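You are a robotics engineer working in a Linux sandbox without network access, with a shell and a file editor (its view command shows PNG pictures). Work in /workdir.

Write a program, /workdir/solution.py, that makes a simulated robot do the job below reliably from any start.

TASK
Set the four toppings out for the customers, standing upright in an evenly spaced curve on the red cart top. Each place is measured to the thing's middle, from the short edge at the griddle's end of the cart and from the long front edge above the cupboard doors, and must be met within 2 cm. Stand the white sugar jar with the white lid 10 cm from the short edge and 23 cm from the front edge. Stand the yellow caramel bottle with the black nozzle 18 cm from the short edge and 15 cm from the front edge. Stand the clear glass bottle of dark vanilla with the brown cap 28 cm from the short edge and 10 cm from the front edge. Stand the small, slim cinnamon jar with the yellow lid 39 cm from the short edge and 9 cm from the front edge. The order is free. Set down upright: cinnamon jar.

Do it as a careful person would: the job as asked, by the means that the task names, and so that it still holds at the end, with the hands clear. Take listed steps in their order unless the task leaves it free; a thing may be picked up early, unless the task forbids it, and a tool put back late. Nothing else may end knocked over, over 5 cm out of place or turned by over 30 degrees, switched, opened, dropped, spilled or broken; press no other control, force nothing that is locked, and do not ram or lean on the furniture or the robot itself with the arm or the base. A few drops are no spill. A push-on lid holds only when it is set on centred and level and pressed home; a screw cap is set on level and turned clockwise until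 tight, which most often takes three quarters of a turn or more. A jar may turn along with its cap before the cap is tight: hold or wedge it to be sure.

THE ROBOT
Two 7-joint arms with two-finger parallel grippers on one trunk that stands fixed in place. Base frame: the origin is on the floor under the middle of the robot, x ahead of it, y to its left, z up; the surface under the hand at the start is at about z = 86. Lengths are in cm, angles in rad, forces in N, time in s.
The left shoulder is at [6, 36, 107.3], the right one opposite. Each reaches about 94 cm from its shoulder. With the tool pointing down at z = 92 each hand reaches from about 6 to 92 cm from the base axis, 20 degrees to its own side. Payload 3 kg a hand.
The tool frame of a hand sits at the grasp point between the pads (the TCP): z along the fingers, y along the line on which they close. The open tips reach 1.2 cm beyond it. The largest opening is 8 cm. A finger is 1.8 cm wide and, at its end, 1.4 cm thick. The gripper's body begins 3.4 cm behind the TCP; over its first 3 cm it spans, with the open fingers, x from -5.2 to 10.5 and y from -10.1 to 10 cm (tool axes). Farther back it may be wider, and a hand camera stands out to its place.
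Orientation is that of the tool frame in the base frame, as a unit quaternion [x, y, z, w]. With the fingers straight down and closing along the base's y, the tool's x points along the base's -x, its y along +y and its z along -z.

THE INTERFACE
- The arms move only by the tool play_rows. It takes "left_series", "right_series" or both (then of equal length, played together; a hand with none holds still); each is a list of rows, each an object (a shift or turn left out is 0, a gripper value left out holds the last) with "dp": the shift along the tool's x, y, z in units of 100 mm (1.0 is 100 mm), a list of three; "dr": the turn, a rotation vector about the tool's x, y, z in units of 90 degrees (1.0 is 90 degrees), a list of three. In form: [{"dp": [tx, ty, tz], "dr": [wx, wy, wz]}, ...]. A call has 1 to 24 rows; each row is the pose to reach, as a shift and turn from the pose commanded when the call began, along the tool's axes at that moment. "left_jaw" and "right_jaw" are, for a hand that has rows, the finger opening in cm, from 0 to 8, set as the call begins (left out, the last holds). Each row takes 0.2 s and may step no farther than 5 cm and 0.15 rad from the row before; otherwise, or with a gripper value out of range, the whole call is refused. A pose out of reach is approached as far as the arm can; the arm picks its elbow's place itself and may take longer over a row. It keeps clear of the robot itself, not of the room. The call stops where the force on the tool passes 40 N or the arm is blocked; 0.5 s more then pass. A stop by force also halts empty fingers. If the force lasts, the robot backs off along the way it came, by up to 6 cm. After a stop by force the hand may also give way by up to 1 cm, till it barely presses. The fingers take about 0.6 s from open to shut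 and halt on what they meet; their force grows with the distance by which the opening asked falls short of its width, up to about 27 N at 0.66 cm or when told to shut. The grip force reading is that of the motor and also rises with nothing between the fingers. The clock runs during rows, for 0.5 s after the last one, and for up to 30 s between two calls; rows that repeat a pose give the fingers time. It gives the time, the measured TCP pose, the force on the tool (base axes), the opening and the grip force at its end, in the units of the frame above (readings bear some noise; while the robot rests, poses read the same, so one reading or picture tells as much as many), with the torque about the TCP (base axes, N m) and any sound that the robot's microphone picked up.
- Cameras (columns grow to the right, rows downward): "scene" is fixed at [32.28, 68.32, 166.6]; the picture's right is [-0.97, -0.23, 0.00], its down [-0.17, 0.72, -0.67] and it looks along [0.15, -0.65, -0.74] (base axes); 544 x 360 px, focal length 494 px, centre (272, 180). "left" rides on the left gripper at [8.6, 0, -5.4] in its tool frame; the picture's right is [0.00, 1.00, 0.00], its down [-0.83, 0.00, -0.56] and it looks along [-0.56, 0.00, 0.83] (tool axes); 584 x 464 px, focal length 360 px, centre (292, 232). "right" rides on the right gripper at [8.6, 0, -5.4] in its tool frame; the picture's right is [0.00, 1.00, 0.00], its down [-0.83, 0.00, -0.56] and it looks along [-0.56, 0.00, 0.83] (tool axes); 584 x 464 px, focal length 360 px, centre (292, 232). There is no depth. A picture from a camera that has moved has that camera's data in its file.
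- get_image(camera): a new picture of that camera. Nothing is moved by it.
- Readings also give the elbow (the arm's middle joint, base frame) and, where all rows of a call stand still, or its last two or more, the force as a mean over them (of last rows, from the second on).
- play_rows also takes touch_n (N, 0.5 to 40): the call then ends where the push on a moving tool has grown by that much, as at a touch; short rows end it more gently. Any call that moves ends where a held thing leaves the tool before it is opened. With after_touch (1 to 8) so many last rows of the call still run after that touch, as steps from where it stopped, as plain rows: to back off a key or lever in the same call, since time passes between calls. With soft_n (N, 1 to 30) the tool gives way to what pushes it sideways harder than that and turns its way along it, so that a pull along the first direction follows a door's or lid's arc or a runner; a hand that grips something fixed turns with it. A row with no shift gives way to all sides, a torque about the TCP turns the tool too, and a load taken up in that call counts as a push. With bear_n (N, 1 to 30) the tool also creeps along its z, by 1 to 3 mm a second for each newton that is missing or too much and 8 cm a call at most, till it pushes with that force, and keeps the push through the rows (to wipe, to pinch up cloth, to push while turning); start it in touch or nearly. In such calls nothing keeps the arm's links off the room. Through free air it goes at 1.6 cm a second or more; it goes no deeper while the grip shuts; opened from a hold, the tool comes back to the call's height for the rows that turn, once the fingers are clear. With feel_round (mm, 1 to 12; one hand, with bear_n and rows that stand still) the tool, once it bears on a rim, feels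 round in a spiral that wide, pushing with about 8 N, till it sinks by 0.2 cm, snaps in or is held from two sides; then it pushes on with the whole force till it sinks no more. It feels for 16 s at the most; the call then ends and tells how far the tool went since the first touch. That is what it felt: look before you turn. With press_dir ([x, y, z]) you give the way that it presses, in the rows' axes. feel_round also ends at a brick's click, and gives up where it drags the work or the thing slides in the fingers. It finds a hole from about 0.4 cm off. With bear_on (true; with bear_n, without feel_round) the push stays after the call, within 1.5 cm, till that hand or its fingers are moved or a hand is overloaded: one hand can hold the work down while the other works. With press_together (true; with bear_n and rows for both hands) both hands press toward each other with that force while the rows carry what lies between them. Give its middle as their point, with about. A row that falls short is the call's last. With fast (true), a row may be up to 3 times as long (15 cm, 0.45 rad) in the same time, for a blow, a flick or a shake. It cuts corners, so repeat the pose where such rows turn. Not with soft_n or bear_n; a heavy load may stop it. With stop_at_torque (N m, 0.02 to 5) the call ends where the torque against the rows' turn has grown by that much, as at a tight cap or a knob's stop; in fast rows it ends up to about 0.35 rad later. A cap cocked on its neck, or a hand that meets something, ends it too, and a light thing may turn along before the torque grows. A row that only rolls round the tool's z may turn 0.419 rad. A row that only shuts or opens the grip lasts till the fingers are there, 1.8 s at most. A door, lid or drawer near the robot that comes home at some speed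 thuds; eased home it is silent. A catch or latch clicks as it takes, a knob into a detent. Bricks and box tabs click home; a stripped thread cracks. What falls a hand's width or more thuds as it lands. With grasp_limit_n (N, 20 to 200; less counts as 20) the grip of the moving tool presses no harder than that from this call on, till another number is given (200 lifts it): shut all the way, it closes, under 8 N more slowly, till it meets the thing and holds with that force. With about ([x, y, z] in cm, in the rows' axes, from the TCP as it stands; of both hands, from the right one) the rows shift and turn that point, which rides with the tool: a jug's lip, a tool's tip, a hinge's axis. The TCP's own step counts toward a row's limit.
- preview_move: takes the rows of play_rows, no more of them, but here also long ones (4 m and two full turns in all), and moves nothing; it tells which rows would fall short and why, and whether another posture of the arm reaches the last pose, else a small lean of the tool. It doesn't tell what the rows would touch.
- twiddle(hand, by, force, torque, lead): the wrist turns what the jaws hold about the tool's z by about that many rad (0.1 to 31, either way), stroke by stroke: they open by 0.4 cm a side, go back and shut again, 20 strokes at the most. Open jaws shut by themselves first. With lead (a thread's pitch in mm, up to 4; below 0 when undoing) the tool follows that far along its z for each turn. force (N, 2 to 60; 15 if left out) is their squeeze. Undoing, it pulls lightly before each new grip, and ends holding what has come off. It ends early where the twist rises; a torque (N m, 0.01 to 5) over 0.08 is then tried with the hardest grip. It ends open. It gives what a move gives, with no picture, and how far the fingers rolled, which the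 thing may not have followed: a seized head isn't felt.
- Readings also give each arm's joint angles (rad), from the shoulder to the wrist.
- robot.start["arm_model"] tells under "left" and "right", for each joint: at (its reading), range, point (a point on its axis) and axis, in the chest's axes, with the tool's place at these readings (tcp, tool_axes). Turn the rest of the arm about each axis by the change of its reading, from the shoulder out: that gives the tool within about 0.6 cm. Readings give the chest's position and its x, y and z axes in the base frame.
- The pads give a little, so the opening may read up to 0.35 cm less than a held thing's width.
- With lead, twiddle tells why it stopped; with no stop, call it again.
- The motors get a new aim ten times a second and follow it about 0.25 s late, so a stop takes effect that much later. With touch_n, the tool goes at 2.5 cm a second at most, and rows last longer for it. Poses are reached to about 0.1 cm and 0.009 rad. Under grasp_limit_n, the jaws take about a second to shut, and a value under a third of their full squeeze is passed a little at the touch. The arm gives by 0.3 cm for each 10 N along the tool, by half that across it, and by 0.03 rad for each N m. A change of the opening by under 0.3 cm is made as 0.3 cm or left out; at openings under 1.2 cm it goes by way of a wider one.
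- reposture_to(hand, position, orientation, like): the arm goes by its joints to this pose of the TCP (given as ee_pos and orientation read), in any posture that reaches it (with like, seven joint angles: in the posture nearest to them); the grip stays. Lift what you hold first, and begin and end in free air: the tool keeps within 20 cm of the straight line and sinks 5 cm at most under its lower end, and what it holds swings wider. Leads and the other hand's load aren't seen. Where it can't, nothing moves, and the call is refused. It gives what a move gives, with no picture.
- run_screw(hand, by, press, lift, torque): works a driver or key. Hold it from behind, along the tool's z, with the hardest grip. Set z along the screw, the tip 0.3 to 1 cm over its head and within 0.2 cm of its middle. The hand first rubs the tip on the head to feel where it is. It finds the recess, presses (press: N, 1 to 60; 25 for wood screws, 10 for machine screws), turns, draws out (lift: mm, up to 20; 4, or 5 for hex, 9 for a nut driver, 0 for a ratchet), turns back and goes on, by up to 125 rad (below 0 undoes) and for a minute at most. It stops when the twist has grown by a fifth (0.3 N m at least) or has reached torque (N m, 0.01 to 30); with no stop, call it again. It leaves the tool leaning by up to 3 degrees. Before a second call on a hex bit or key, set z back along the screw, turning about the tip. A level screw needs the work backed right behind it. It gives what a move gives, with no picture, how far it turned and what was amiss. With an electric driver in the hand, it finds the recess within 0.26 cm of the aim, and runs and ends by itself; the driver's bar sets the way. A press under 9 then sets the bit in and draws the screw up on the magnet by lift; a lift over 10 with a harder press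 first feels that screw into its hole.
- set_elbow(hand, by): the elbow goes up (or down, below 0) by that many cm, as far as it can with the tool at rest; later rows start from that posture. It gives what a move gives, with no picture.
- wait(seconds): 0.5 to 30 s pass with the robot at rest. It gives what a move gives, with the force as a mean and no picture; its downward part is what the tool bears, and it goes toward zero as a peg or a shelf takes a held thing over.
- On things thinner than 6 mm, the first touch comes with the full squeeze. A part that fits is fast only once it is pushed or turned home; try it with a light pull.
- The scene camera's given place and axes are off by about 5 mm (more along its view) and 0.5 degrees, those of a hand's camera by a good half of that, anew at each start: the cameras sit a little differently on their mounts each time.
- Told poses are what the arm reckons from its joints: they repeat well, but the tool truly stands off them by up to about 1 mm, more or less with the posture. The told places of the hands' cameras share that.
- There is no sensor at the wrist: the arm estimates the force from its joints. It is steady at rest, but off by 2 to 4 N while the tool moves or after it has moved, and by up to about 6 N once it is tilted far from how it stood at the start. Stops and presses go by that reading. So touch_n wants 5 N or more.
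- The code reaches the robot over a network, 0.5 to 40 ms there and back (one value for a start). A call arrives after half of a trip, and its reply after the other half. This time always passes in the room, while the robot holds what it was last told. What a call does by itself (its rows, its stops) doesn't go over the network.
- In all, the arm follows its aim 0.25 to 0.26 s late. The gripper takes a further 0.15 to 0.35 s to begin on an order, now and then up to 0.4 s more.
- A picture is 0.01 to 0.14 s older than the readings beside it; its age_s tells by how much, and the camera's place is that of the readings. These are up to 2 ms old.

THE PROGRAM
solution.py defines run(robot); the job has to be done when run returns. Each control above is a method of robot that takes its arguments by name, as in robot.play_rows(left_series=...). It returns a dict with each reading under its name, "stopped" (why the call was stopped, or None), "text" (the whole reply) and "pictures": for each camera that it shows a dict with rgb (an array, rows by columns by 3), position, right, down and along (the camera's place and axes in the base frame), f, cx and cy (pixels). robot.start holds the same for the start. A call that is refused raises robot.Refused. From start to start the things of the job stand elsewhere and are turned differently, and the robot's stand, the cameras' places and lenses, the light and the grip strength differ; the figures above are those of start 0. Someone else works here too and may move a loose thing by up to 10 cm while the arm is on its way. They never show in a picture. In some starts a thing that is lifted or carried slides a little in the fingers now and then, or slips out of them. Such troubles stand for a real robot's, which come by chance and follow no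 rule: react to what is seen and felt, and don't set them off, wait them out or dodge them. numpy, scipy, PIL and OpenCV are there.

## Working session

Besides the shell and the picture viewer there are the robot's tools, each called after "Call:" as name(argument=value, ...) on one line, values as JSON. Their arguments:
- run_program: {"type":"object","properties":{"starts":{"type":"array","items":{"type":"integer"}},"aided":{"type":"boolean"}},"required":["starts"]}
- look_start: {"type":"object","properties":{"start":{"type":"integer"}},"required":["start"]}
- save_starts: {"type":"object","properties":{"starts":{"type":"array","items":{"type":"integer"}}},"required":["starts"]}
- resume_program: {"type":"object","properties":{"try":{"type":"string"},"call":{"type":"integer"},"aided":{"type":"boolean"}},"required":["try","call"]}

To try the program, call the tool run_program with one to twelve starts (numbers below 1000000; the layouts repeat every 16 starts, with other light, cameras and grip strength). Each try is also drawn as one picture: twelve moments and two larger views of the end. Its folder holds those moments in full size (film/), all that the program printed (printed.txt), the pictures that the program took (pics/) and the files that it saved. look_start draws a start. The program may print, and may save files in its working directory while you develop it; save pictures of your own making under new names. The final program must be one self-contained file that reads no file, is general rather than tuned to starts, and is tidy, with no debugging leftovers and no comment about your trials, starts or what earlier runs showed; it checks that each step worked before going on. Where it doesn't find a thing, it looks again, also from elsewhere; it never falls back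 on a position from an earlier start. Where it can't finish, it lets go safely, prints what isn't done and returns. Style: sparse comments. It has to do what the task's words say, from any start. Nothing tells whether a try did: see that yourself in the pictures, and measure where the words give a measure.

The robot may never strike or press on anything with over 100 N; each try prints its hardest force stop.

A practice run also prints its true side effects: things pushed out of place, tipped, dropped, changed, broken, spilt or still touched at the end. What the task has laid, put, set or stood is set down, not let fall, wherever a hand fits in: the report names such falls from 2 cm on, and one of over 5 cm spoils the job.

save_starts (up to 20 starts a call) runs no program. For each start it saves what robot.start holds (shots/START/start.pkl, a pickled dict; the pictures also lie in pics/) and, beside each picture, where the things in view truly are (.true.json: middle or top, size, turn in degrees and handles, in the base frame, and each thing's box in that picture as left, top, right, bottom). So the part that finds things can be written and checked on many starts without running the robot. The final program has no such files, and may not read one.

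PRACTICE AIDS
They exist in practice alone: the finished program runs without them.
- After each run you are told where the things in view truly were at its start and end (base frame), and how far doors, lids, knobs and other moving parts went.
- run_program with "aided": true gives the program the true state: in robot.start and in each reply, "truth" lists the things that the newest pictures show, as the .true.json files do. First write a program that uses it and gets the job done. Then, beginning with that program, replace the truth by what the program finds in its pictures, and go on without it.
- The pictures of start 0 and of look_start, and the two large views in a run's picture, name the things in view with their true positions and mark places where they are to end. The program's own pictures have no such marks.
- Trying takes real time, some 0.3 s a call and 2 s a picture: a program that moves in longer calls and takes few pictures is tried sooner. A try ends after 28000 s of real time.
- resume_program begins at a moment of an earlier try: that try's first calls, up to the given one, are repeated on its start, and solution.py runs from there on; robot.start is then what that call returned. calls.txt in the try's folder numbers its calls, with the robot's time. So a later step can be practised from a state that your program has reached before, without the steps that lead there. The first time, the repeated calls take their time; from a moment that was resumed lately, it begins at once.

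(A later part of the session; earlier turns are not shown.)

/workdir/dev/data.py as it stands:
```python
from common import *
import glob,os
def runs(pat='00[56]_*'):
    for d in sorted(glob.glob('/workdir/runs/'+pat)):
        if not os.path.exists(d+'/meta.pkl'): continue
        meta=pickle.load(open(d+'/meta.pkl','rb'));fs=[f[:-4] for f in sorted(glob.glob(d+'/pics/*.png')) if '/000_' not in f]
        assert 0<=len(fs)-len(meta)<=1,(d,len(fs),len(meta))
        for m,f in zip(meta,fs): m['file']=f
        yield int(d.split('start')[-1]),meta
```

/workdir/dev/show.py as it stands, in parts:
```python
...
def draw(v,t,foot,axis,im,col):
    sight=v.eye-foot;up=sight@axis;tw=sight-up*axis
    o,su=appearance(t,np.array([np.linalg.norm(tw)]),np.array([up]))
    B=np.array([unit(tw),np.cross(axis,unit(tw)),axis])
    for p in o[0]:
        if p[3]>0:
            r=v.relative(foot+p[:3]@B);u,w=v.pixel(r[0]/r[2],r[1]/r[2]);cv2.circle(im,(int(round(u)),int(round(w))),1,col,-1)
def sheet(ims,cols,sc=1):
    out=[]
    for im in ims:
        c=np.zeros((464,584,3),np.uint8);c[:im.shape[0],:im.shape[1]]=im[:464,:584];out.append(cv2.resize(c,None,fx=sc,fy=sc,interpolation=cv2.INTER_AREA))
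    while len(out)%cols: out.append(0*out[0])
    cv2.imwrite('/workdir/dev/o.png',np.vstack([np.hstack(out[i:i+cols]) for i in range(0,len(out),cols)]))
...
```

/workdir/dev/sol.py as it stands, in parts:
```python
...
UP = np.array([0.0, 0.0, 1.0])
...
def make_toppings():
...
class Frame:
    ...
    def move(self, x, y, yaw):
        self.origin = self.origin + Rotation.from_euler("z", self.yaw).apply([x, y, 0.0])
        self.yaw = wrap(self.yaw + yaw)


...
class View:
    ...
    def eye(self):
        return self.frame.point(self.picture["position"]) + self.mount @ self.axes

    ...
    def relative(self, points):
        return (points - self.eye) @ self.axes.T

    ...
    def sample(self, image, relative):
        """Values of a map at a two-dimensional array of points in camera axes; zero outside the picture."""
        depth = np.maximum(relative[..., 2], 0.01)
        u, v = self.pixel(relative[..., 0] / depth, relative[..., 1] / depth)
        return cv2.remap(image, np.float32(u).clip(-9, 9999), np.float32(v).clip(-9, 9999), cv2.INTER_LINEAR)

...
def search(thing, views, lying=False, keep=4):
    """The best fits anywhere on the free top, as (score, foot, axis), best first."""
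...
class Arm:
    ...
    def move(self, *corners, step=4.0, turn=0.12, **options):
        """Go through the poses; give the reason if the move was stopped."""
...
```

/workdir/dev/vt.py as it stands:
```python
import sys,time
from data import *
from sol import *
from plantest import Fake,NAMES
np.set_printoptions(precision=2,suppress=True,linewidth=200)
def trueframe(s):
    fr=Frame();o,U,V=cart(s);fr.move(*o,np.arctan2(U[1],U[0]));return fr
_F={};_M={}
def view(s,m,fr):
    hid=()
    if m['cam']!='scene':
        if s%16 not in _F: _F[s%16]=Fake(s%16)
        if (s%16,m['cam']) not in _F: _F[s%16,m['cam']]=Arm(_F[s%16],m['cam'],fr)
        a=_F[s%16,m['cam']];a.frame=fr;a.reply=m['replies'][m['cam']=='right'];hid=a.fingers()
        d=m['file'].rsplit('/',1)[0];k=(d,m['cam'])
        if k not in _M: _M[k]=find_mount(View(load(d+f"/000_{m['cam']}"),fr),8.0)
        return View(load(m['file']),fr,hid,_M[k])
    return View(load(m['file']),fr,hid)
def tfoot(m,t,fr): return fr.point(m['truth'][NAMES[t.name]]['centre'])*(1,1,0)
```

Call:
run_program(starts=[44,45,46,47,48,49,50,58], aided=true)

```text
start 44: the program ran to its end; ended at 206 s after 116 calls; force stops 0; side effects: none; picture: runs/009_start44/film.png
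truly, at the start (base frame, cm): vanilla bottle middle [58.6, -9.5, 93.7], turned 152.0 degrees; caramel sauce bottle middle [53.2, 27.6, 92.1], turned 91.0 degrees; sugar jar middle [70.8, 37.5, 92.8], turned 66.0 degrees; cinnamon jar middle [57.6, 11.5, 91.0], turned -118.0 degrees; brown vanilla cap middle [58.6, -9.5, 100.9], turned 152.0 degrees; black nozzle cap middle [53.2, 27.6, 100.2], turned 91.0 degrees; ladle middle [83.6, -11.1, 104.6], turned -95.0 degrees; white sugar lid middle [70.8, 37.5, 99.4], turned 66.0 degrees; thermostat dial middle [80.8, -16.1, 93.3], turned to 0.0 degrees (shut 0.0, open 240.0); paper tray middle [70.8, 21.7, 98.1], turned -41.0 degrees; paper tray middle [70.8, 21.7, 97.9], turned -41.0 degrees; paper tray middle [70.8, 21.7, 97.7], turned -41.0 degrees; paper tray middle [70.8, 21.7, 97.5], turned -41.0 degrees; paper tray middle [70.8, 21.7, 97.3], turned -41.0 degrees; paper tray middle [70.8, 21.7, 97.1], turned -41.0 degrees; paper tray pack middle [70.8, 21.7, 94.0], turned -41.0 degrees
truly, at the end (base frame, cm): vanilla bottle middle [49.5, -8.1, 93.7], turned 158.0 degrees; caramel sauce bottle middle [46.6, 2.6, 92.1], turned 22.0 degrees; sugar jar middle [46.3, 14.1, 92.8], turned 111.0 degrees; cinnamon jar middle [56.8, -16.7, 91.0], turned 41.0 degrees; white sugar lid middle [46.3, 14.1, 99.4], turned 111.0 degrees; brown vanilla cap middle [49.5, -8.1, 100.9], turned 158.0 degrees; lid middle [56.8, -16.7, 95.4], turned 41.0 degrees; black nozzle cap middle [46.6, 2.6, 100.2], turned 22.0 degrees; paper tray middle [70.8, 21.7, 98.1], turned -41.0 degrees; paper tray middle [70.8, 21.7, 97.9], turned -41.0 degrees; paper tray middle [70.8, 21.7, 97.7], turned -41.0 degrees; paper tray middle [70.8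, 21.7, 97.5], turned -41.0 degrees; paper tray middle [70.8, 21.7, 97.3], turned -41.0 degrees; paper tray middle [70.8, 21.7, 97.1], turned -41.0 degrees
truly, parts that move: thermostat dial turns from 0 (shut) to 240 (open) degrees: 0 at the start, 0 to 0 on the way, 0 at the end; griddle power switch turns from -14 (shut) to 14 (open) degrees: -14 at the start, -14 to -14 on the way, -14 at the end
Done: the sugar jar stands 10.0 cm from the short edge and 23.0 cm from the front edge
Done: the caramel bottle stands 18.3 cm from the short edge and 15.0 cm from the front edge
Done: the vanilla bottle stands 28.1 cm from the short edge and 9.7 cm from the front edge
Done: the cinnamon jar stands 39.3 cm from the short edge and 8.8 cm from the front edge

start 45: the program ran to its end; ended at 195 s after 115 calls; force stops 0; side effects: none; picture: runs/009_start45/film.png
truly, at the start (base frame, cm): vanilla bottle middle [68.4, -12.9, 93.7], turned -179.0 degrees; cart front strip top [122.3, -62.9, 86.0], turned -45.0 degrees; caramel sauce bottle middle [65.1, 27.2, 92.1], turned 128.0 degrees; sugar jar middle [81.4, 41.1, 92.8], turned 66.0 degrees; cinnamon jar middle [70.4, 7.5, 91.0], turned 48.0 degrees; black nozzle cap middle [65.1, 27.2, 100.2], turned 128.0 degrees; brown vanilla cap middle [68.4, -12.9, 100.9], turned -179.0 degrees; white sugar lid middle [81.4, 41.1, 99.4], turned 66.0 degrees; paper tray middle [81.4, 25.2, 98.1], turned -41.0 degrees; paper tray middle [81.4, 25.2, 97.9], turned -41.0 degrees; paper tray middle [81.4, 25.2, 97.7], turned -41.0 degrees; paper tray middle [81.4, 25.2, 97.5], turned -41.0 degrees; paper tray middle [81.4, 25.2, 97.3], turned -41.0 degrees; paper tray middle [81.4, 25.2, 97.1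], turned -41.0 degrees; lid middle [70.4, 7.5, 95.4], turned 48.0 degrees; paper tray pack middle [81.4, 25.2, 94.0], turned -41.0 degrees
truly, at the end (base frame, cm): vanilla bottle middle [60.0, -4.3, 93.7], turned -169.0 degrees; cart front strip top [122.3, -62.9, 86.0], turned -45.0 degrees; caramel sauce bottle middle [56.6, 6.4, 92.1], turned 91.0 degrees; sugar jar middle [56.5, 17.6, 92.8], turned 102.0 degrees; cinnamon jar middle [66.8, -12.7, 91.0], turned -55.0 degrees; white sugar lid middle [56.5, 17.6, 99.4], turned 102.0 degrees; brown vanilla cap middle [60.0, -4.3, 100.9], turned -169.0 degrees; black nozzle cap middle [56.6, 6.4, 100.2], turned 91.0 degrees
truly, parts that move: thermostat dial turns from 0 (shut) to 240 (open) degrees: 0 at the start, 0 to 0 on the way, 0 at the end; griddle power switch turns from -14 (shut) to 14 (open) degrees: -14 at the start, -14 to -14 on the way, -14 at the end
Done: the sugar jar stands 10.0 cm from the short edge and 23.0 cm from the front edge
Done: the caramel bottle stands 18.1 cm from the short edge and 15.2 cm from the front edge
Done: the vanilla bottle stands 27.9 cm from the short edge and 10.1 cm from the front edge
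Done: the cinnamon jar stands 38.8 cm from the short edge and 9.1 cm from the front edge

start 46: the program ran to its end; ended at 219 s after 133 calls; force stops 0; side effects: none; picture: runs/009_start46/film.png
truly, at the start (base frame, cm): vanilla bottle middle [61.2, -21.3, 93.7], turned 36.0 degrees; cart front strip top [111.7, -66.4, 86.0], turned -45.0 degrees; caramel sauce bottle middle [47.4, 20.8, 92.1], turned 19.0 degrees; sugar jar middle [70.8, 37.6, 92.8], turned 66.0 degrees; cinnamon jar middle [53.1, -0.9, 91.0], turned 119.0 degrees; brown vanilla cap middle [61.2, -21.3, 100.9], turned 36.0 degrees; black nozzle cap middle [47.4, 20.8, 100.2], turned 19.0 degrees; ladle middle [83.6, -11.0, 104.6], turned -95.0 degrees; lid middle [53.1, -0.9, 95.4], turned 119.0 degrees; thermostat dial middle [80.8, -16.0, 93.3], turned to 0.0 degrees (shut 0.0, open 240.0); paper tray middle [70.8, 21.7, 98.1], turned -41.0 degrees; paper tray middle [70.8, 21.7, 97.9], turned -41.0 degrees; paper tray middle [70.8, 21.7, 97.7], turned -41.0 degrees; paper tray middle [70.8, 21.7, 97.5], turned -41.0 degrees; paper tray middle [70.8, 21.7, 97.3], turned -41.0 degrees; paper tray middle [70.8, 21.7, 97.1], turned -41.0 degrees
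truly, at the end (base frame, cm): vanilla bottle middle [49.5, -7.7, 93.7], turned 39.0 degrees; caramel sauce bottle middle [46.0, 2.7, 92.1], turned 60.0 degrees; sugar jar middle [46.2, 14.0, 92.8], turned 111.0 degrees; cinnamon jar middle [56.8, -16.2, 91.0], turned 112.0 degrees; white sugar lid middle [46.2, 14.0, 99.4], turned 111.0 degrees; brown vanilla cap middle [49.5, -7.7, 100.9], turned 39.0 degrees; lid middle [56.8, -16.2, 95.4], turned 112.0 degrees; black nozzle cap middle [46.0, 2.7, 100.2], turned 60.0 degrees; paper tray middle [70.8, 21.7, 98.1], turned -41.0 degrees; paper tray middle [70.8, 21.7, 97.9], turned -41.0 degrees; paper tray middle [70.8, 21.7, 97.7], turned -41.0 degrees; paper tray middle [70.8, 21.7, 97.5], turned -41.0 degrees; paper tray middle [70.8, 21.7, 97.3], turned -41.0 degrees; paper tray middle [70.8, 21.7, 97.1], turned -41.0 degrees
truly, parts that move: thermostat dial turns from 0 (shut) to 240 (open) degrees: 0 at the start, 0 to 0 on the way, 0 at the end; griddle power switch turns from -14 (shut) to 14 (open) degrees: -14 at the start, -14 to -14 on the way, -14 at the end
Done: the sugar jar stands 10.2 cm from the short edge and 23.0 cm from the front edge
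Done: the caramel bottle stands 18.0 cm from the short edge and 14.8 cm from the front edge
Done: the vanilla bottle stands 28.0 cm from the short edge and 9.9 cm from the front edge
Done: the cinnamon jar stands 39.1 cm from the short edge and 9.2 cm from the front edge

start 47: the program ran to its end; ended at 196 s after 112 calls; force stops 0; side effects: none; picture: runs/009_start47/film.png
truly, at the start (base frame, cm): vanilla bottle middle [74.7, -31.4, 93.7], turned -178.0 degrees; caramel sauce bottle middle [58.0, 22.7, 92.1], turned -45.0 degrees; sugar jar middle [74.3, 34.0, 92.8], turned 66.0 degrees; cinnamon jar middle [62.9, 1.6, 91.0], turned 11.0 degrees; black nozzle cap middle [58.0, 22.7, 100.2], turned -45.0 degrees; white sugar lid middle [74.3, 34.0, 99.4], turned 66.0 degrees; paper tray middle [74.3, 18.2, 98.1], turned -41.0 degrees; paper tray middle [74.3, 18.2, 97.9], turned -41.0 degrees; paper tray middle [74.3, 18.2, 97.7], turned -41.0 degrees; paper tray middle [74.3, 18.2, 97.5], turned -41.0 degrees; paper tray middle [74.3, 18.2, 97.3], turned -41.0 degrees; paper tray middle [74.3, 18.2, 97.1], turned -41.0 degrees; brown vanilla cap middle [74.7, -31.4, 100.9], turned -178.0 degrees; paper tray pack middle [74.3, 18.2, 94.0], turned -41.0 degrees; lid middle [62.9, 1.6, 95.4], turned 11.0 degrees; paper tray pack middle [74.3, 18.2, 88.7], turned -41.0 degrees
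truly, at the end (base frame, cm): vanilla bottle middle [53.0, -11.2, 93.7], turned -169.0 degrees; cart front strip top [115.3, -70.0, 86.0], turned -45.0 degrees; caramel sauce bottle middle [49.5, -0.6, 92.1], turned -100.0 degrees; sugar jar middle [49.6, 10.7, 92.8], turned 37.0 degrees; cinnamon jar middle [60.0, -19.9, 91.0], turned 9.0 degrees; brown vanilla cap middle [53.0, -11.2, 100.9], turned -169.0 degrees; white sugar lid middle [49.6, 10.7, 99.4], turned 37.0 degrees; lid middle [60.0, -19.9, 95.4], turned 9.0 degrees; black nozzle cap middle [49.5, -0.6, 100.2], turned -100.0 degrees
truly, parts that move: thermostat dial turns from 0 (shut) to 240 (open) degrees: 0 at the start, 0 to 0 on the way, 0 at the end; griddle power switch turns from -14 (shut) to 14 (open) degrees: -14 at the start, -14 to -14 on the way, -14 at the end
Done: the sugar jar stands 10.0 cm from the short edge and 23.1 cm from the front edge
Done: the caramel bottle stands 18.0 cm from the short edge and 14.9 cm from the front edge
Done: the vanilla bottle stands 28.0 cm from the short edge and 9.9 cm from the front edge
Done: the cinnamon jar stands 39.1 cm from the short edge and 8.7 cm from the front edge

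start 48: the program ran to its end; ended at 213 s after 124 calls; force stops 0; side effects: none; picture: runs/009_start48/film.png
truly, at the start (base frame, cm): vanilla bottle middle [34.6, -9.8, 93.7], turned -85.0 degrees; cart front strip top [32.0, -86.0, 86.0], turned -90.0 degrees; caramel sauce bottle middle [46.6, 21.2, 92.1], turned -165.0 degrees; sugar jar middle [76.6, 16.5, 92.8], turned 21.0 degrees; cinnamon jar middle [42.6, 0.0, 91.0], turned -166.0 degrees; ladle middle [51.3, -27.0, 104.6], turned -140.0 degrees; brown vanilla cap middle [34.6, -9.8, 100.9], turned -85.0 degrees; black nozzle cap middle [46.6, 21.2, 100.2], turned -165.0 degrees; lid middle [42.6, 0.0, 95.4], turned -166.0 degrees; thermostat dial middle [45.7, -28.5, 93.3], turned to 0.0 degrees (shut 0.0, open 240.0); paper tray middle [65.4, 5.3, 98.1], turned -86.0 degrees; paper tray middle [65.4, 5.3, 97.9], turned -86.0 degrees; paper tray middle [65.4, 5.3, 97.7], turned -86.0 degrees; paper tray middle [65.4, 5.3, 97.5], turned -86.0 degrees; paper tray middle [65.4, 5.3, 97.3], turned -86.0 degrees; paper tray middle [65.4, 5.3, 97.1], turned -86.0 degrees
truly, at the end (base frame, cm): vanilla bottle middle [29.3, -0.6, 93.7], turned -71.0 degrees; cart front strip top [32.0, -86.0, 86.0], turned -90.0 degrees; caramel sauce bottle middle [34.4, 9.3, 92.1], turned -83.0 degrees; sugar jar middle [42.4, 17.3, 92.8], turned -36.0 degrees; cinnamon jar middle [28.5, -11.5, 91.0], turned -172.0 degrees; ladle middle [51.3, -27.0, 104.6], turned -140.0 degrees; white sugar lid middle [42.4, 17.3, 99.4], turned -36.0 degrees; black nozzle cap middle [34.4, 9.3, 100.2], turned -83.0 degrees; thermostat dial middle [45.7, -28.5, 93.3], turned to 0.0 degrees (shut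 0.0, open 240.0); lid middle [28.5, -11.5, 95.4], turned -172.0 degrees; griddle power switch middle [46.4, -40.0, 93.4], turned to -14.0 degrees (shut -14.0, open 14.0); brown vanilla cap middle [29.3, -0.6, 100.9], turned -71.0 degrees; crepe griddle middle [68.6, -28.5, 94.2], turned -90.0 degrees; paper tray middle [65.4, 5.3, 98.1], turned -86.0 degrees; paper tray middle [65.4, 5.3, 97.9], turned -86.0 degrees; paper tray middle [65.4, 5.3, 97.7], turned -86.0 degrees
truly, parts that move: thermostat dial turns from 0 (shut) to 240 (open) degrees: 0 at the start, 0 to 0 on the way, 0 at the end; griddle power switch turns from -14 (shut) to 14 (open) degrees: -14 at the start, -14 to -14 on the way, -14 at the end
Done: the sugar jar stands 10.1 cm from the short edge and 22.9 cm from the front edge
Done: the caramel bottle stands 18.1 cm from the short edge and 14.8 cm from the front edge
Done: the vanilla bottle stands 28.1 cm from the short edge and 9.9 cm from the front edge
Done: the cinnamon jar stands 38.9 cm from the short edge and 9.1 cm from the front edge

start 49: the program ran to its end; ended at 698 s after 441 calls; force stops 0; side effects: none; picture: runs/009_start49/film.png
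truly, at the start (base frame, cm): vanilla bottle middle [26.3, -67.5, 93.7], turned -175.0 degrees; caramel sauce bottle middle [47.1, -25.4, 92.1], turned 104.0 degrees; sugar jar middle [76.6, -28.5, 92.8], turned 21.0 degrees; cinnamon jar middle [36.7, -43.3, 91.0], turned 30.0 degrees; lid middle [36.7, -43.3, 95.4], turned 30.0 degrees; black nozzle cap middle [47.1, -25.4, 100.2], turned 104.0 degrees; brown vanilla cap middle [26.3, -67.5, 100.9], turned -175.0 degrees; ladle middle [51.3, -71.9, 104.6], turned -140.0 degrees; paper tray middle [65.4, -39.7, 98.1], turned -86.0 degrees; paper tray middle [65.4, -39.7, 97.9], turned -86.0 degrees; paper tray middle [65.4, -39.7, 97.7], turned -86.0 degrees; paper tray middle [65.4, -39.7, 97.5], turned -86.0 degrees; paper tray middle [65.4, -39.7, 97.3], turned -86.0 degrees; paper tray middle [65.4, -39.7, 97.1], turned -86.0 degrees; paper tray pack middle [65.4, -39.7, 94.0], turned -86.0 degrees; thermostat dial middle [45.7, -73.5, 93.3], turned to 0.0 degrees (shut 0.0, open 240.0)
truly, at the end (base frame, cm): vanilla bottle middle [26.3, -67.5, 93.7], turned -175.0 degrees; cart front strip top [32.0, -131.0, 86.0], turned -90.0 degrees; caramel sauce bottle middle [34.5, -35.7, 92.1], turned 106.0 degrees; sugar jar middle [42.3, -27.5, 92.8], turned 42.0 degrees; cinnamon jar middle [28.4, -56.4, 91.0], turned 60.0 degrees; brown vanilla cap middle [26.3, -67.5, 100.9], turned -175.0 degrees; lid middle [28.4, -56.4, 95.4], turned 60.0 degrees; black nozzle cap middle [34.5, -35.7, 100.2], turned 106.0 degrees; ladle middle [51.3, -71.9, 104.6], turned -140.0 degrees; thermostat dial middle [45.7, -73.5, 93.3], turned to 0.0 degrees (shut 0.0, open 240.0); white sugar lid middle [42.3, -27.5,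 99.4], turned 42.0 degrees
truly, parts that move: thermostat dial turns from 0 (shut) to 240 (open) degrees: 0 at the start, 0 to 0 on the way, 0 at the end; griddle power switch turns from -14 (shut) to 14 (open) degrees: -14 at the start, -14 to -14 on the way, -14 at the end
Looking again: the caramel bottle has been moved
Looking again: the caramel bottle has been moved
Looking again: the caramel bottle has been moved
Looking again: the caramel bottle has been moved
Looking again: the caramel bottle has been moved
Looking again: the caramel bottle has been moved
Looking again: the caramel bottle has been moved
Looking again: the caramel bottle has been moved
Looking again: the caramel bottle has been moved
Looking again: the caramel bottle has been moved
Looking again: the caramel bottle has been moved
Looking again: the caramel bottle has been moved
Looking again: the caramel bottle has been moved
Looking again: the caramel bottle has been moved
Looking again: the caramel bottle has been moved
Looking again: the caramel bottle has been moved
Looking again: the caramel bottle has been moved
Looking again: the caramel bottle has been moved
Looking again: the caramel bottle has been moved
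Looking again: the caramel bottle has been moved
Looking again: the caramel bottle has been moved
Looking again: the caramel bottle has been moved
Looking again: the caramel bottle has been moved
Looking again: the caramel bottle has been moved
Looking again: the caramel bottle has been moved
Looking again: the caramel bottle has been moved
Looking again: the caramel bottle has been moved
Done: the sugar jar stands 9.9 cm from the short edge and 22.8 cm from the front edge
Done: the caramel bottle stands 18.0 cm from the short edge and 15.1 cm from the front edge
NOT DONE: the vanilla bottle stands 49.8 cm from the short edge and 6.9 cm from the front edge
Done: the cinnamon jar stands 38.9 cm from the short edge and 9.0 cm from the front edge

start 50: the program ran to its end; ended at 196 s after 113 calls; force stops 0; side effects: none; picture: runs/009_start50/film.png
truly, at the start (base frame, cm): vanilla bottle middle [66.1, -27.5, 93.7], turned -78.0 degrees; cart front strip top [111.7, -66.4, 86.0], turned -45.0 degrees; caramel sauce bottle middle [50.8, 23.8, 92.1], turned -81.0 degrees; sugar jar middle [70.8, 37.6, 92.8], turned 66.0 degrees; cinnamon jar middle [57.2, 12.4, 91.0], turned -101.0 degrees; black nozzle cap middle [50.8, 23.8, 100.2], turned -81.0 degrees; brown vanilla cap middle [66.1, -27.5, 100.9], turned -78.0 degrees; lid middle [57.2, 12.4, 95.4], turned -101.0 degrees; ladle middle [83.6, -11.0, 104.6], turned -95.0 degrees; thermostat dial middle [80.8, -16.0, 93.3], turned to 0.0 degrees (shut 0.0, open 240.0); paper tray middle [70.8, 21.7, 98.1], turned -41.0 degrees; paper tray middle [70.8, 21.7, 97.9], turned -41.0 degrees; paper tray middle [70.8, 21.7, 97.7], turned -41.0 degrees; paper tray middle [70.8, 21.7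, 97.5], turned -41.0 degrees; paper tray middle [70.8, 21.7, 97.3], turned -41.0 degrees; paper tray middle [70.8, 21.7, 97.1], turned -41.0 degrees
truly, at the end (base frame, cm): vanilla bottle middle [49.5, -7.4, 93.7], turned -83.0 degrees; cart front strip top [111.7, -66.4, 86.0], turned -45.0 degrees; caramel sauce bottle middle [46.0, 3.0, 92.1], turned -30.0 degrees; sugar jar middle [46.1, 13.9, 92.8], turned 111.0 degrees; cinnamon jar middle [56.6, -16.1, 91.0], turned -153.0 degrees; white sugar lid middle [46.1, 13.9, 99.4], turned 111.0 degrees; brown vanilla cap middle [49.5, -7.4, 100.9], turned -83.0 degrees; lid middle [56.6, -16.1, 95.4], turned -153.0 degrees; black nozzle cap middle [46.0, 3.0, 100.2], turned -30.0 degrees; paper tray middle [70.8, 21.7, 98.1], turned -41.0 degrees; paper tray middle [70.8, 21.7, 97.9], turned -41.0 degrees; paper tray middle [70.8, 21.7, 97.7], turned -41.0 degrees; paper tray middle [70.8, 21.7, 97.5], turned -41.0 degrees; paper tray middle [70.8, 21.7, 97.3], turned -41.0 degrees; paper tray middle [70.8, 21.7, 97.1], turned -41.0 degrees
truly, parts that move: thermostat dial turns from 0 (shut) to 240 (open) degrees: 0 at the start, 0 to 0 on the way, 0 at the end; griddle power switch turns from -14 (shut) to 14 (open) degrees: -14 at the start, -14 to -14 on the way, -14 at the end
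Done: the sugar jar stands 10.2 cm from the short edge and 23.0 cm from the front edge
Done: the caramel bottle stands 18.0 cm from the short edge and 14.9 cm from the front edge
Done: the vanilla bottle stands 28.0 cm from the short edge and 10.1 cm from the front edge
Done: the cinnamon jar stands 39.1 cm from the short edge and 9.0 cm from the front edge

start 58: the program ran to its end; ended at 195 s after 116 calls; force stops 0; side effects: none; picture: runs/009_start58/film.png
truly, at the start (base frame, cm): vanilla bottle middle [71.6, -5.3, 93.7], turned -102.0 degrees; cart front strip top [122.3, -62.9, 86.0], turned -45.0 degrees; caramel sauce bottle middle [61.7, 26.7, 92.1], turned -62.0 degrees; sugar jar middle [81.4, 41.1, 92.8], turned 66.0 degrees; cinnamon jar middle [63.4, 3.7, 91.0], turned -117.0 degrees; black nozzle cap middle [61.7, 26.7, 100.2], turned -62.0 degrees; brown vanilla cap middle [71.6, -5.3, 100.9], turned -102.0 degrees; lid middle [63.4, 3.7, 95.4], turned -117.0 degrees; white sugar lid middle [81.4, 41.1, 99.4], turned 66.0 degrees; paper tray middle [81.4, 25.2, 98.1], turned -41.0 degrees; paper tray middle [81.4, 25.2, 97.9], turned -41.0 degrees; paper tray middle [81.4, 25.2, 97.7], turned -41.0 degrees; paper tray middle [81.4, 25.2, 97.5], turned -41.0 degrees; paper tray middle [81.4, 25.2, 97.3], turned -41.0 degrees; paper tray middle [81.4, 25.2, 97.1], turned -41.0 degrees; paper tray pack middle [81.4, 25.2, 94.0], turned -41.0 degrees
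truly, at the end (base frame, cm): vanilla bottle middle [60.3, -4.5, 93.7], turned -105.0 degrees; cart front strip top [122.3, -62.9, 86.0], turned -45.0 degrees; caramel sauce bottle middle [56.8, 6.1, 92.1], turned -82.0 degrees; sugar jar middle [56.8, 17.5, 92.8], turned 102.0 degrees; cinnamon jar middle [67.4, -13.2, 91.0], turned -86.0 degrees; white sugar lid middle [56.8, 17.5, 99.4], turned 102.0 degrees; brown vanilla cap middle [60.3, -4.5, 100.9], turned -105.0 degrees
truly, parts that move: thermostat dial turns from 0 (shut) to 240 (open) degrees: 0 at the start, 0 to 0 on the way, 0 at the end; griddle power switch turns from -14 (shut) to 14 (open) degrees: -14 at the start, -14 to -14 on the way, -14 at the end
Done: the sugar jar stands 10.0 cm from the short edge and 23.0 cm from the front edge
Done: the caramel bottle stands 17.9 cm from the short edge and 15.0 cm from the front edge
Done: the vanilla bottle stands 28.0 cm from the short edge and 10.1 cm from the front edge
Done: the cinnamon jar stands 39.1 cm from the short edge and 8.9 cm from the front edge
```

```bash
cd /workdir; cd dev; python sum.py 009 | cut -c1-420; grep -v ' mv' ../runs/009_start49/log.txt | sed -n '24,30p' | cut -c1-200; python - <<'E'
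from show import *
for s,meta in runs('009_start49'):
    ms=[m for m in meta if m['tag'].startswith('pick van')][:2];tf=trueframe(s);vs=[view(s,m,tf) for m in ms];t=make_toppings()[1]
    F=search(t,vs);print(F);ims=[]
    for v in vs:
        im=v.picture['rgb'][:,:,::-1].copy();draw(v,t,F[0][1],UP,im,(0,255,0));ims.append(im)
    sheet(ims,2,.8)
E
```

```text
44 F(0.3,0.1,0.0) v5 |van r1 |cin r7 |car r4 |sug l5 {'van': 0.52, 'cin': 0.7, 'car': 0.52, 'sug': 0.79} emax0.2
45 F(-0.2,0.1,-0.5) v5 |van r1 |cin r7 |car l3 |sug l6 {'van': 0.55, 'cin': 0.56, 'car': 0.44, 'sug': 0.65} emax0.2
46 F(0.1,0.1,-0.1) v5 |van r1 |cin l2 |car l2 |van r3 |sug l6 {'van': 0.55, 'cin': 0.57, 'car': 0.52, 'sug': 0.83} emax0.3
47 F(-0.0,-0.0,-0.1) v5 |cin r2 |van r2 |car r3 |sug l6 {'cin': 0.61, 'van': 0.56, 'car': 0.48, 'sug': 0.74} emax0.3
48 F(0.1,-0.2,0.0) v5 |van r2 miss2sug |cin l6 miss2sug |car l3 miss2sug |sug l5 {'van': 0.54, 'cin': 0.62, 'car': 0.51, 'sug': 0.64} emax0.3
49 F(-0.0,-0.2,-0.1) v5 |cin r5 miss2van |car r3 miss2van |sug r4 miss2van |van r5 ? seen 2 {'margin': 1.25, 'fallen': False} sug - car 0.41 e32.6 van - cin 0.67 e0.3 1s |van r5 ? seen 2 {'margin': 1.25, 'fallen': False} sug - car 0.36 e32.6 van - cin 0.67 e0.2 1s |van r5 ? seen 2 {'margin': 1.25, 'fallen': False} sug - car 0.39 e32.6 van - cin 0.67 e0.2 1s |van r5 ? seen 2 {'margin': 1.25, 'fallen': False} sug - car
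50 F(-0.1,-0.1,0.1) v5 |cin r3 |van r3 |car l4 |sug l6 {'cin': 0.61, 'van': 0.61, 'car': 0.51, 'sug': 0.79} emax0.3
58 F(0.2,0.2,-0.5) v5 |cin r4 miss2van |van l2 |car l3 |sug l6 {'cin': 0.5, 'van': 0.56, 'car': 0.49, 'sug': 0.74} emax0.3
 look_at (46.0, 14.0) [array([41.19,  9.93, 42.39])]
 seen 3 {'fallen': False} sug 0.41 e0.2 car 0.53 e0.3 van 0.52 e0.2 cin 0.71 e0.2 1s
PLAN sugar jar right 4.3 [10.89 57.07 13.    2.73  0.  ] [10.   23.   13.    3.11  0.  ] [10.09 26.41 16.    3.07  0.  ]
 seen 2 {'margin': 1.25, 'fallen': False} sug 0.72 e0.1 car - van - cin - 1s
 confirm sug 0.74 [10.93 57.11] e0.16
 confirm sug 0.52 [10.84 57.11] e0.17
    TRUE sugar jar [10.91 57.27  6.8 ] -> [ 9.97 22.97  6.8 ] tilt 0
[(np.float64(0.40963930360539025), array([50.15,  6.01,  0.  ]), array([0., 0., 1.])), (np.float64(0.20469895915727535), array([18.47, 14.41,  0.  ]), array([0., 0., 1.])), (np.float64(0.07001515449272473), array([63.67, 12.45,  0.  ]), array([0., 0., 1.])), (np.float64(0.047766012899082), array([66.47, 12.98,  0.  ]), array([0., 0., 1.]))]
```

View /workdir/dev/o.png

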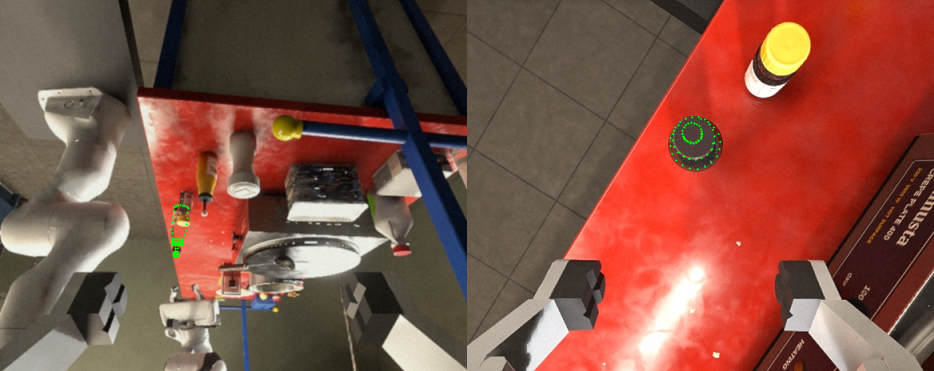

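```bash
cd /workdir/dev; grep -v ' mv' ../runs/009_start46/log.txt | sed -n '5,12p' | cut -c1-200; cat > v5.py <<'E'
from vt import *
along, across = np.arange(3.0, 75.0, 0.5), np.arange(-3, 3, 0.04)
for s,meta in runs('00[89]_*'):
    tf=trueframe(s);tf.move(.55,-.48,0);out=[]
    for m in meta[:8]:
        if m['cam']=='scene': continue
        v=view(s,m,tf)
        for edge in (0,1):
            if v.eye[edge]>-8: continue
            points = np.zeros((len(along), len(across), 3))
            points[..., edge], points[..., 1 - edge] = across, along[:, None]
            rel=v.relative(points);rise = ndimage.gaussian_filter1d(v.sample(v.rosy, rel), 3, order=1)
            red, clear = v.sample(v.colours[..., 0], rel), v.sample(v.clear, rel);R=[];Q=[]
            rr=ndimage.gaussian_filter1d(red,3,order=1)
            for i,k in enumerate(rr.argmax(1)):
                if 15<k<len(across)-15 and clear[i,k-15:k+15].min()>.99 and red[i,k+10]-red[i,k-10]>.6: R.append(across[k]);Q.append(across[rise[i].argmax()])
            if len(R)>20: a=np.median(R);out.append(f'e{edge} {v.eye[edge]:.0f}: t={a/(v.eye[edge]-a)*v.eye[2]:.1f} q{np.median(Q):.1f}')
    print(s,*out,sep=' | ')
E
python v5.py
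```

```text
frame [22.84  4.93 86.  ] -45.06 views 5 [array([ 0.02, -0.02,  0.1 ]), array([-0.22, -0.18, -0.46])]
 seen 7 {'fallen': True} sug 0.58 e0.1 car 0.66 e0.1 van 0.69 e0.1 cin 0.81 e0.2 2s
PLAN vanilla bottle right 1.0 [45.79  8.59 14.7   1.04  0.  ] [52.    8.   14.7   0.95  0.  ] [48.9  8.3 17.7  1.   0. ]
 seen 2 {'margin': 1.25, 'fallen': False} sug 0.40 e0.2 car 0.49 e0.2 van 0.58 e0.2 cin - 1s
 confirm van 0.60 [45.83  8.63] e0.16
 confirm van 0.62 [45.83  8.63] e0.16
    TRUE vanilla bottle [45.66  8.63  7.7 ] -> [51.82  8.    7.7 ] tilt 0
 confirm van 0.55 [52.06  7.94] e0.25
35 | e0 -12: t=0.9 q0.2 | e1 -25: t=3.8 q-1.6 | e0 -25: t=2.2 q0.2 | e1 -33: t=3.4 q-2.3
37 | e0 -13: t=0.5 q0.4 | e1 -24: t=2.3 q-1.0 | e0 -25: t=2.4 q-1.3 | e1 -33: t=2.5 q-1.8
38 | e0 -12: t=3.7 q-0.3 | e1 -29: t=3.9 q-1.9 | e0 -26: t=2.9 q-0.3
39 | e0 -12: t=-3.2 q0.6 | e1 -19: t=2.5 q-0.8 | e0 -23: t=1.8 q-0.9 | e1 -28: t=2.1 q-1.3
40 | e0 -12: t=-1.0 q0.2 | e1 -19: t=3.1 q-1.0 | e0 -23: t=2.5 q-1.0 | e1 -28: t=2.7 q-1.6
41 | e0 -17: t=2.3 q-0.1 | e1 -24: t=2.2 q-1.0 | e0 -29: t=3.0 q-0.2 | e1 -34: t=2.7 q-2.0
42 | e0 -12: t=0.2 q0.2 | e1 -25: t=2.6 q-1.1
43 | e0 -12: t=-2.7 q0.8
44 | e1 -15: t=1.7 q-0.5 | e0 -16: t=-4.9 q2.0 | e1 -22: t=2.5 q-1.2 | e0 -16: t=-4.8 q2.0
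45 | e0 -12: t=1.5 q0.0 | e1 -24: t=2.5 q-1.0 | e0 -24: t=3.0 q-0.2 | e1 -32: t=2.8 q-2.0 | e0 -24: t=3.0 q-0.2
46 | e1 -15: t=2.1 q-0.6 | e0 -16: t=2.1 q0.2 | e1 -22: t=2.7 q-1.2 | e0 -16: t=-4.8 q1.8
47 | e0 -12: t=-1.2 q0.2 | e1 -15: t=2.8 q-0.7 | e0 -21: t=3.0 q-0.2 | e1 -24: t=2.9 q-1.5 | e0 -21: t=2.8 q-0.0
48 | e0 -8: t=-0.9 q0.1 | e0 -8: t=-1.1 q0.1
49 | e0 -40: t=2.8 q-0.2 | e0 -42: t=2.6 q-0.1 | e0 -42: t=2.6 q-0.1
50 | e1 -15: t=2.4 q-0.6 | e0 -16: t=2.7 q-0.1 | e1 -22: t=2.6 q-1.2 | e0 -16: t=-3.7 q1.4
58 | e0 -13: t=1.1 q0.2 | e1 -24: t=2.2 q-1.0 | e0 -24: t=2.2 q0.2 | e1 -33: t=2.5 q-1.7 | e0 -24: t=2.0 q-0.4
```

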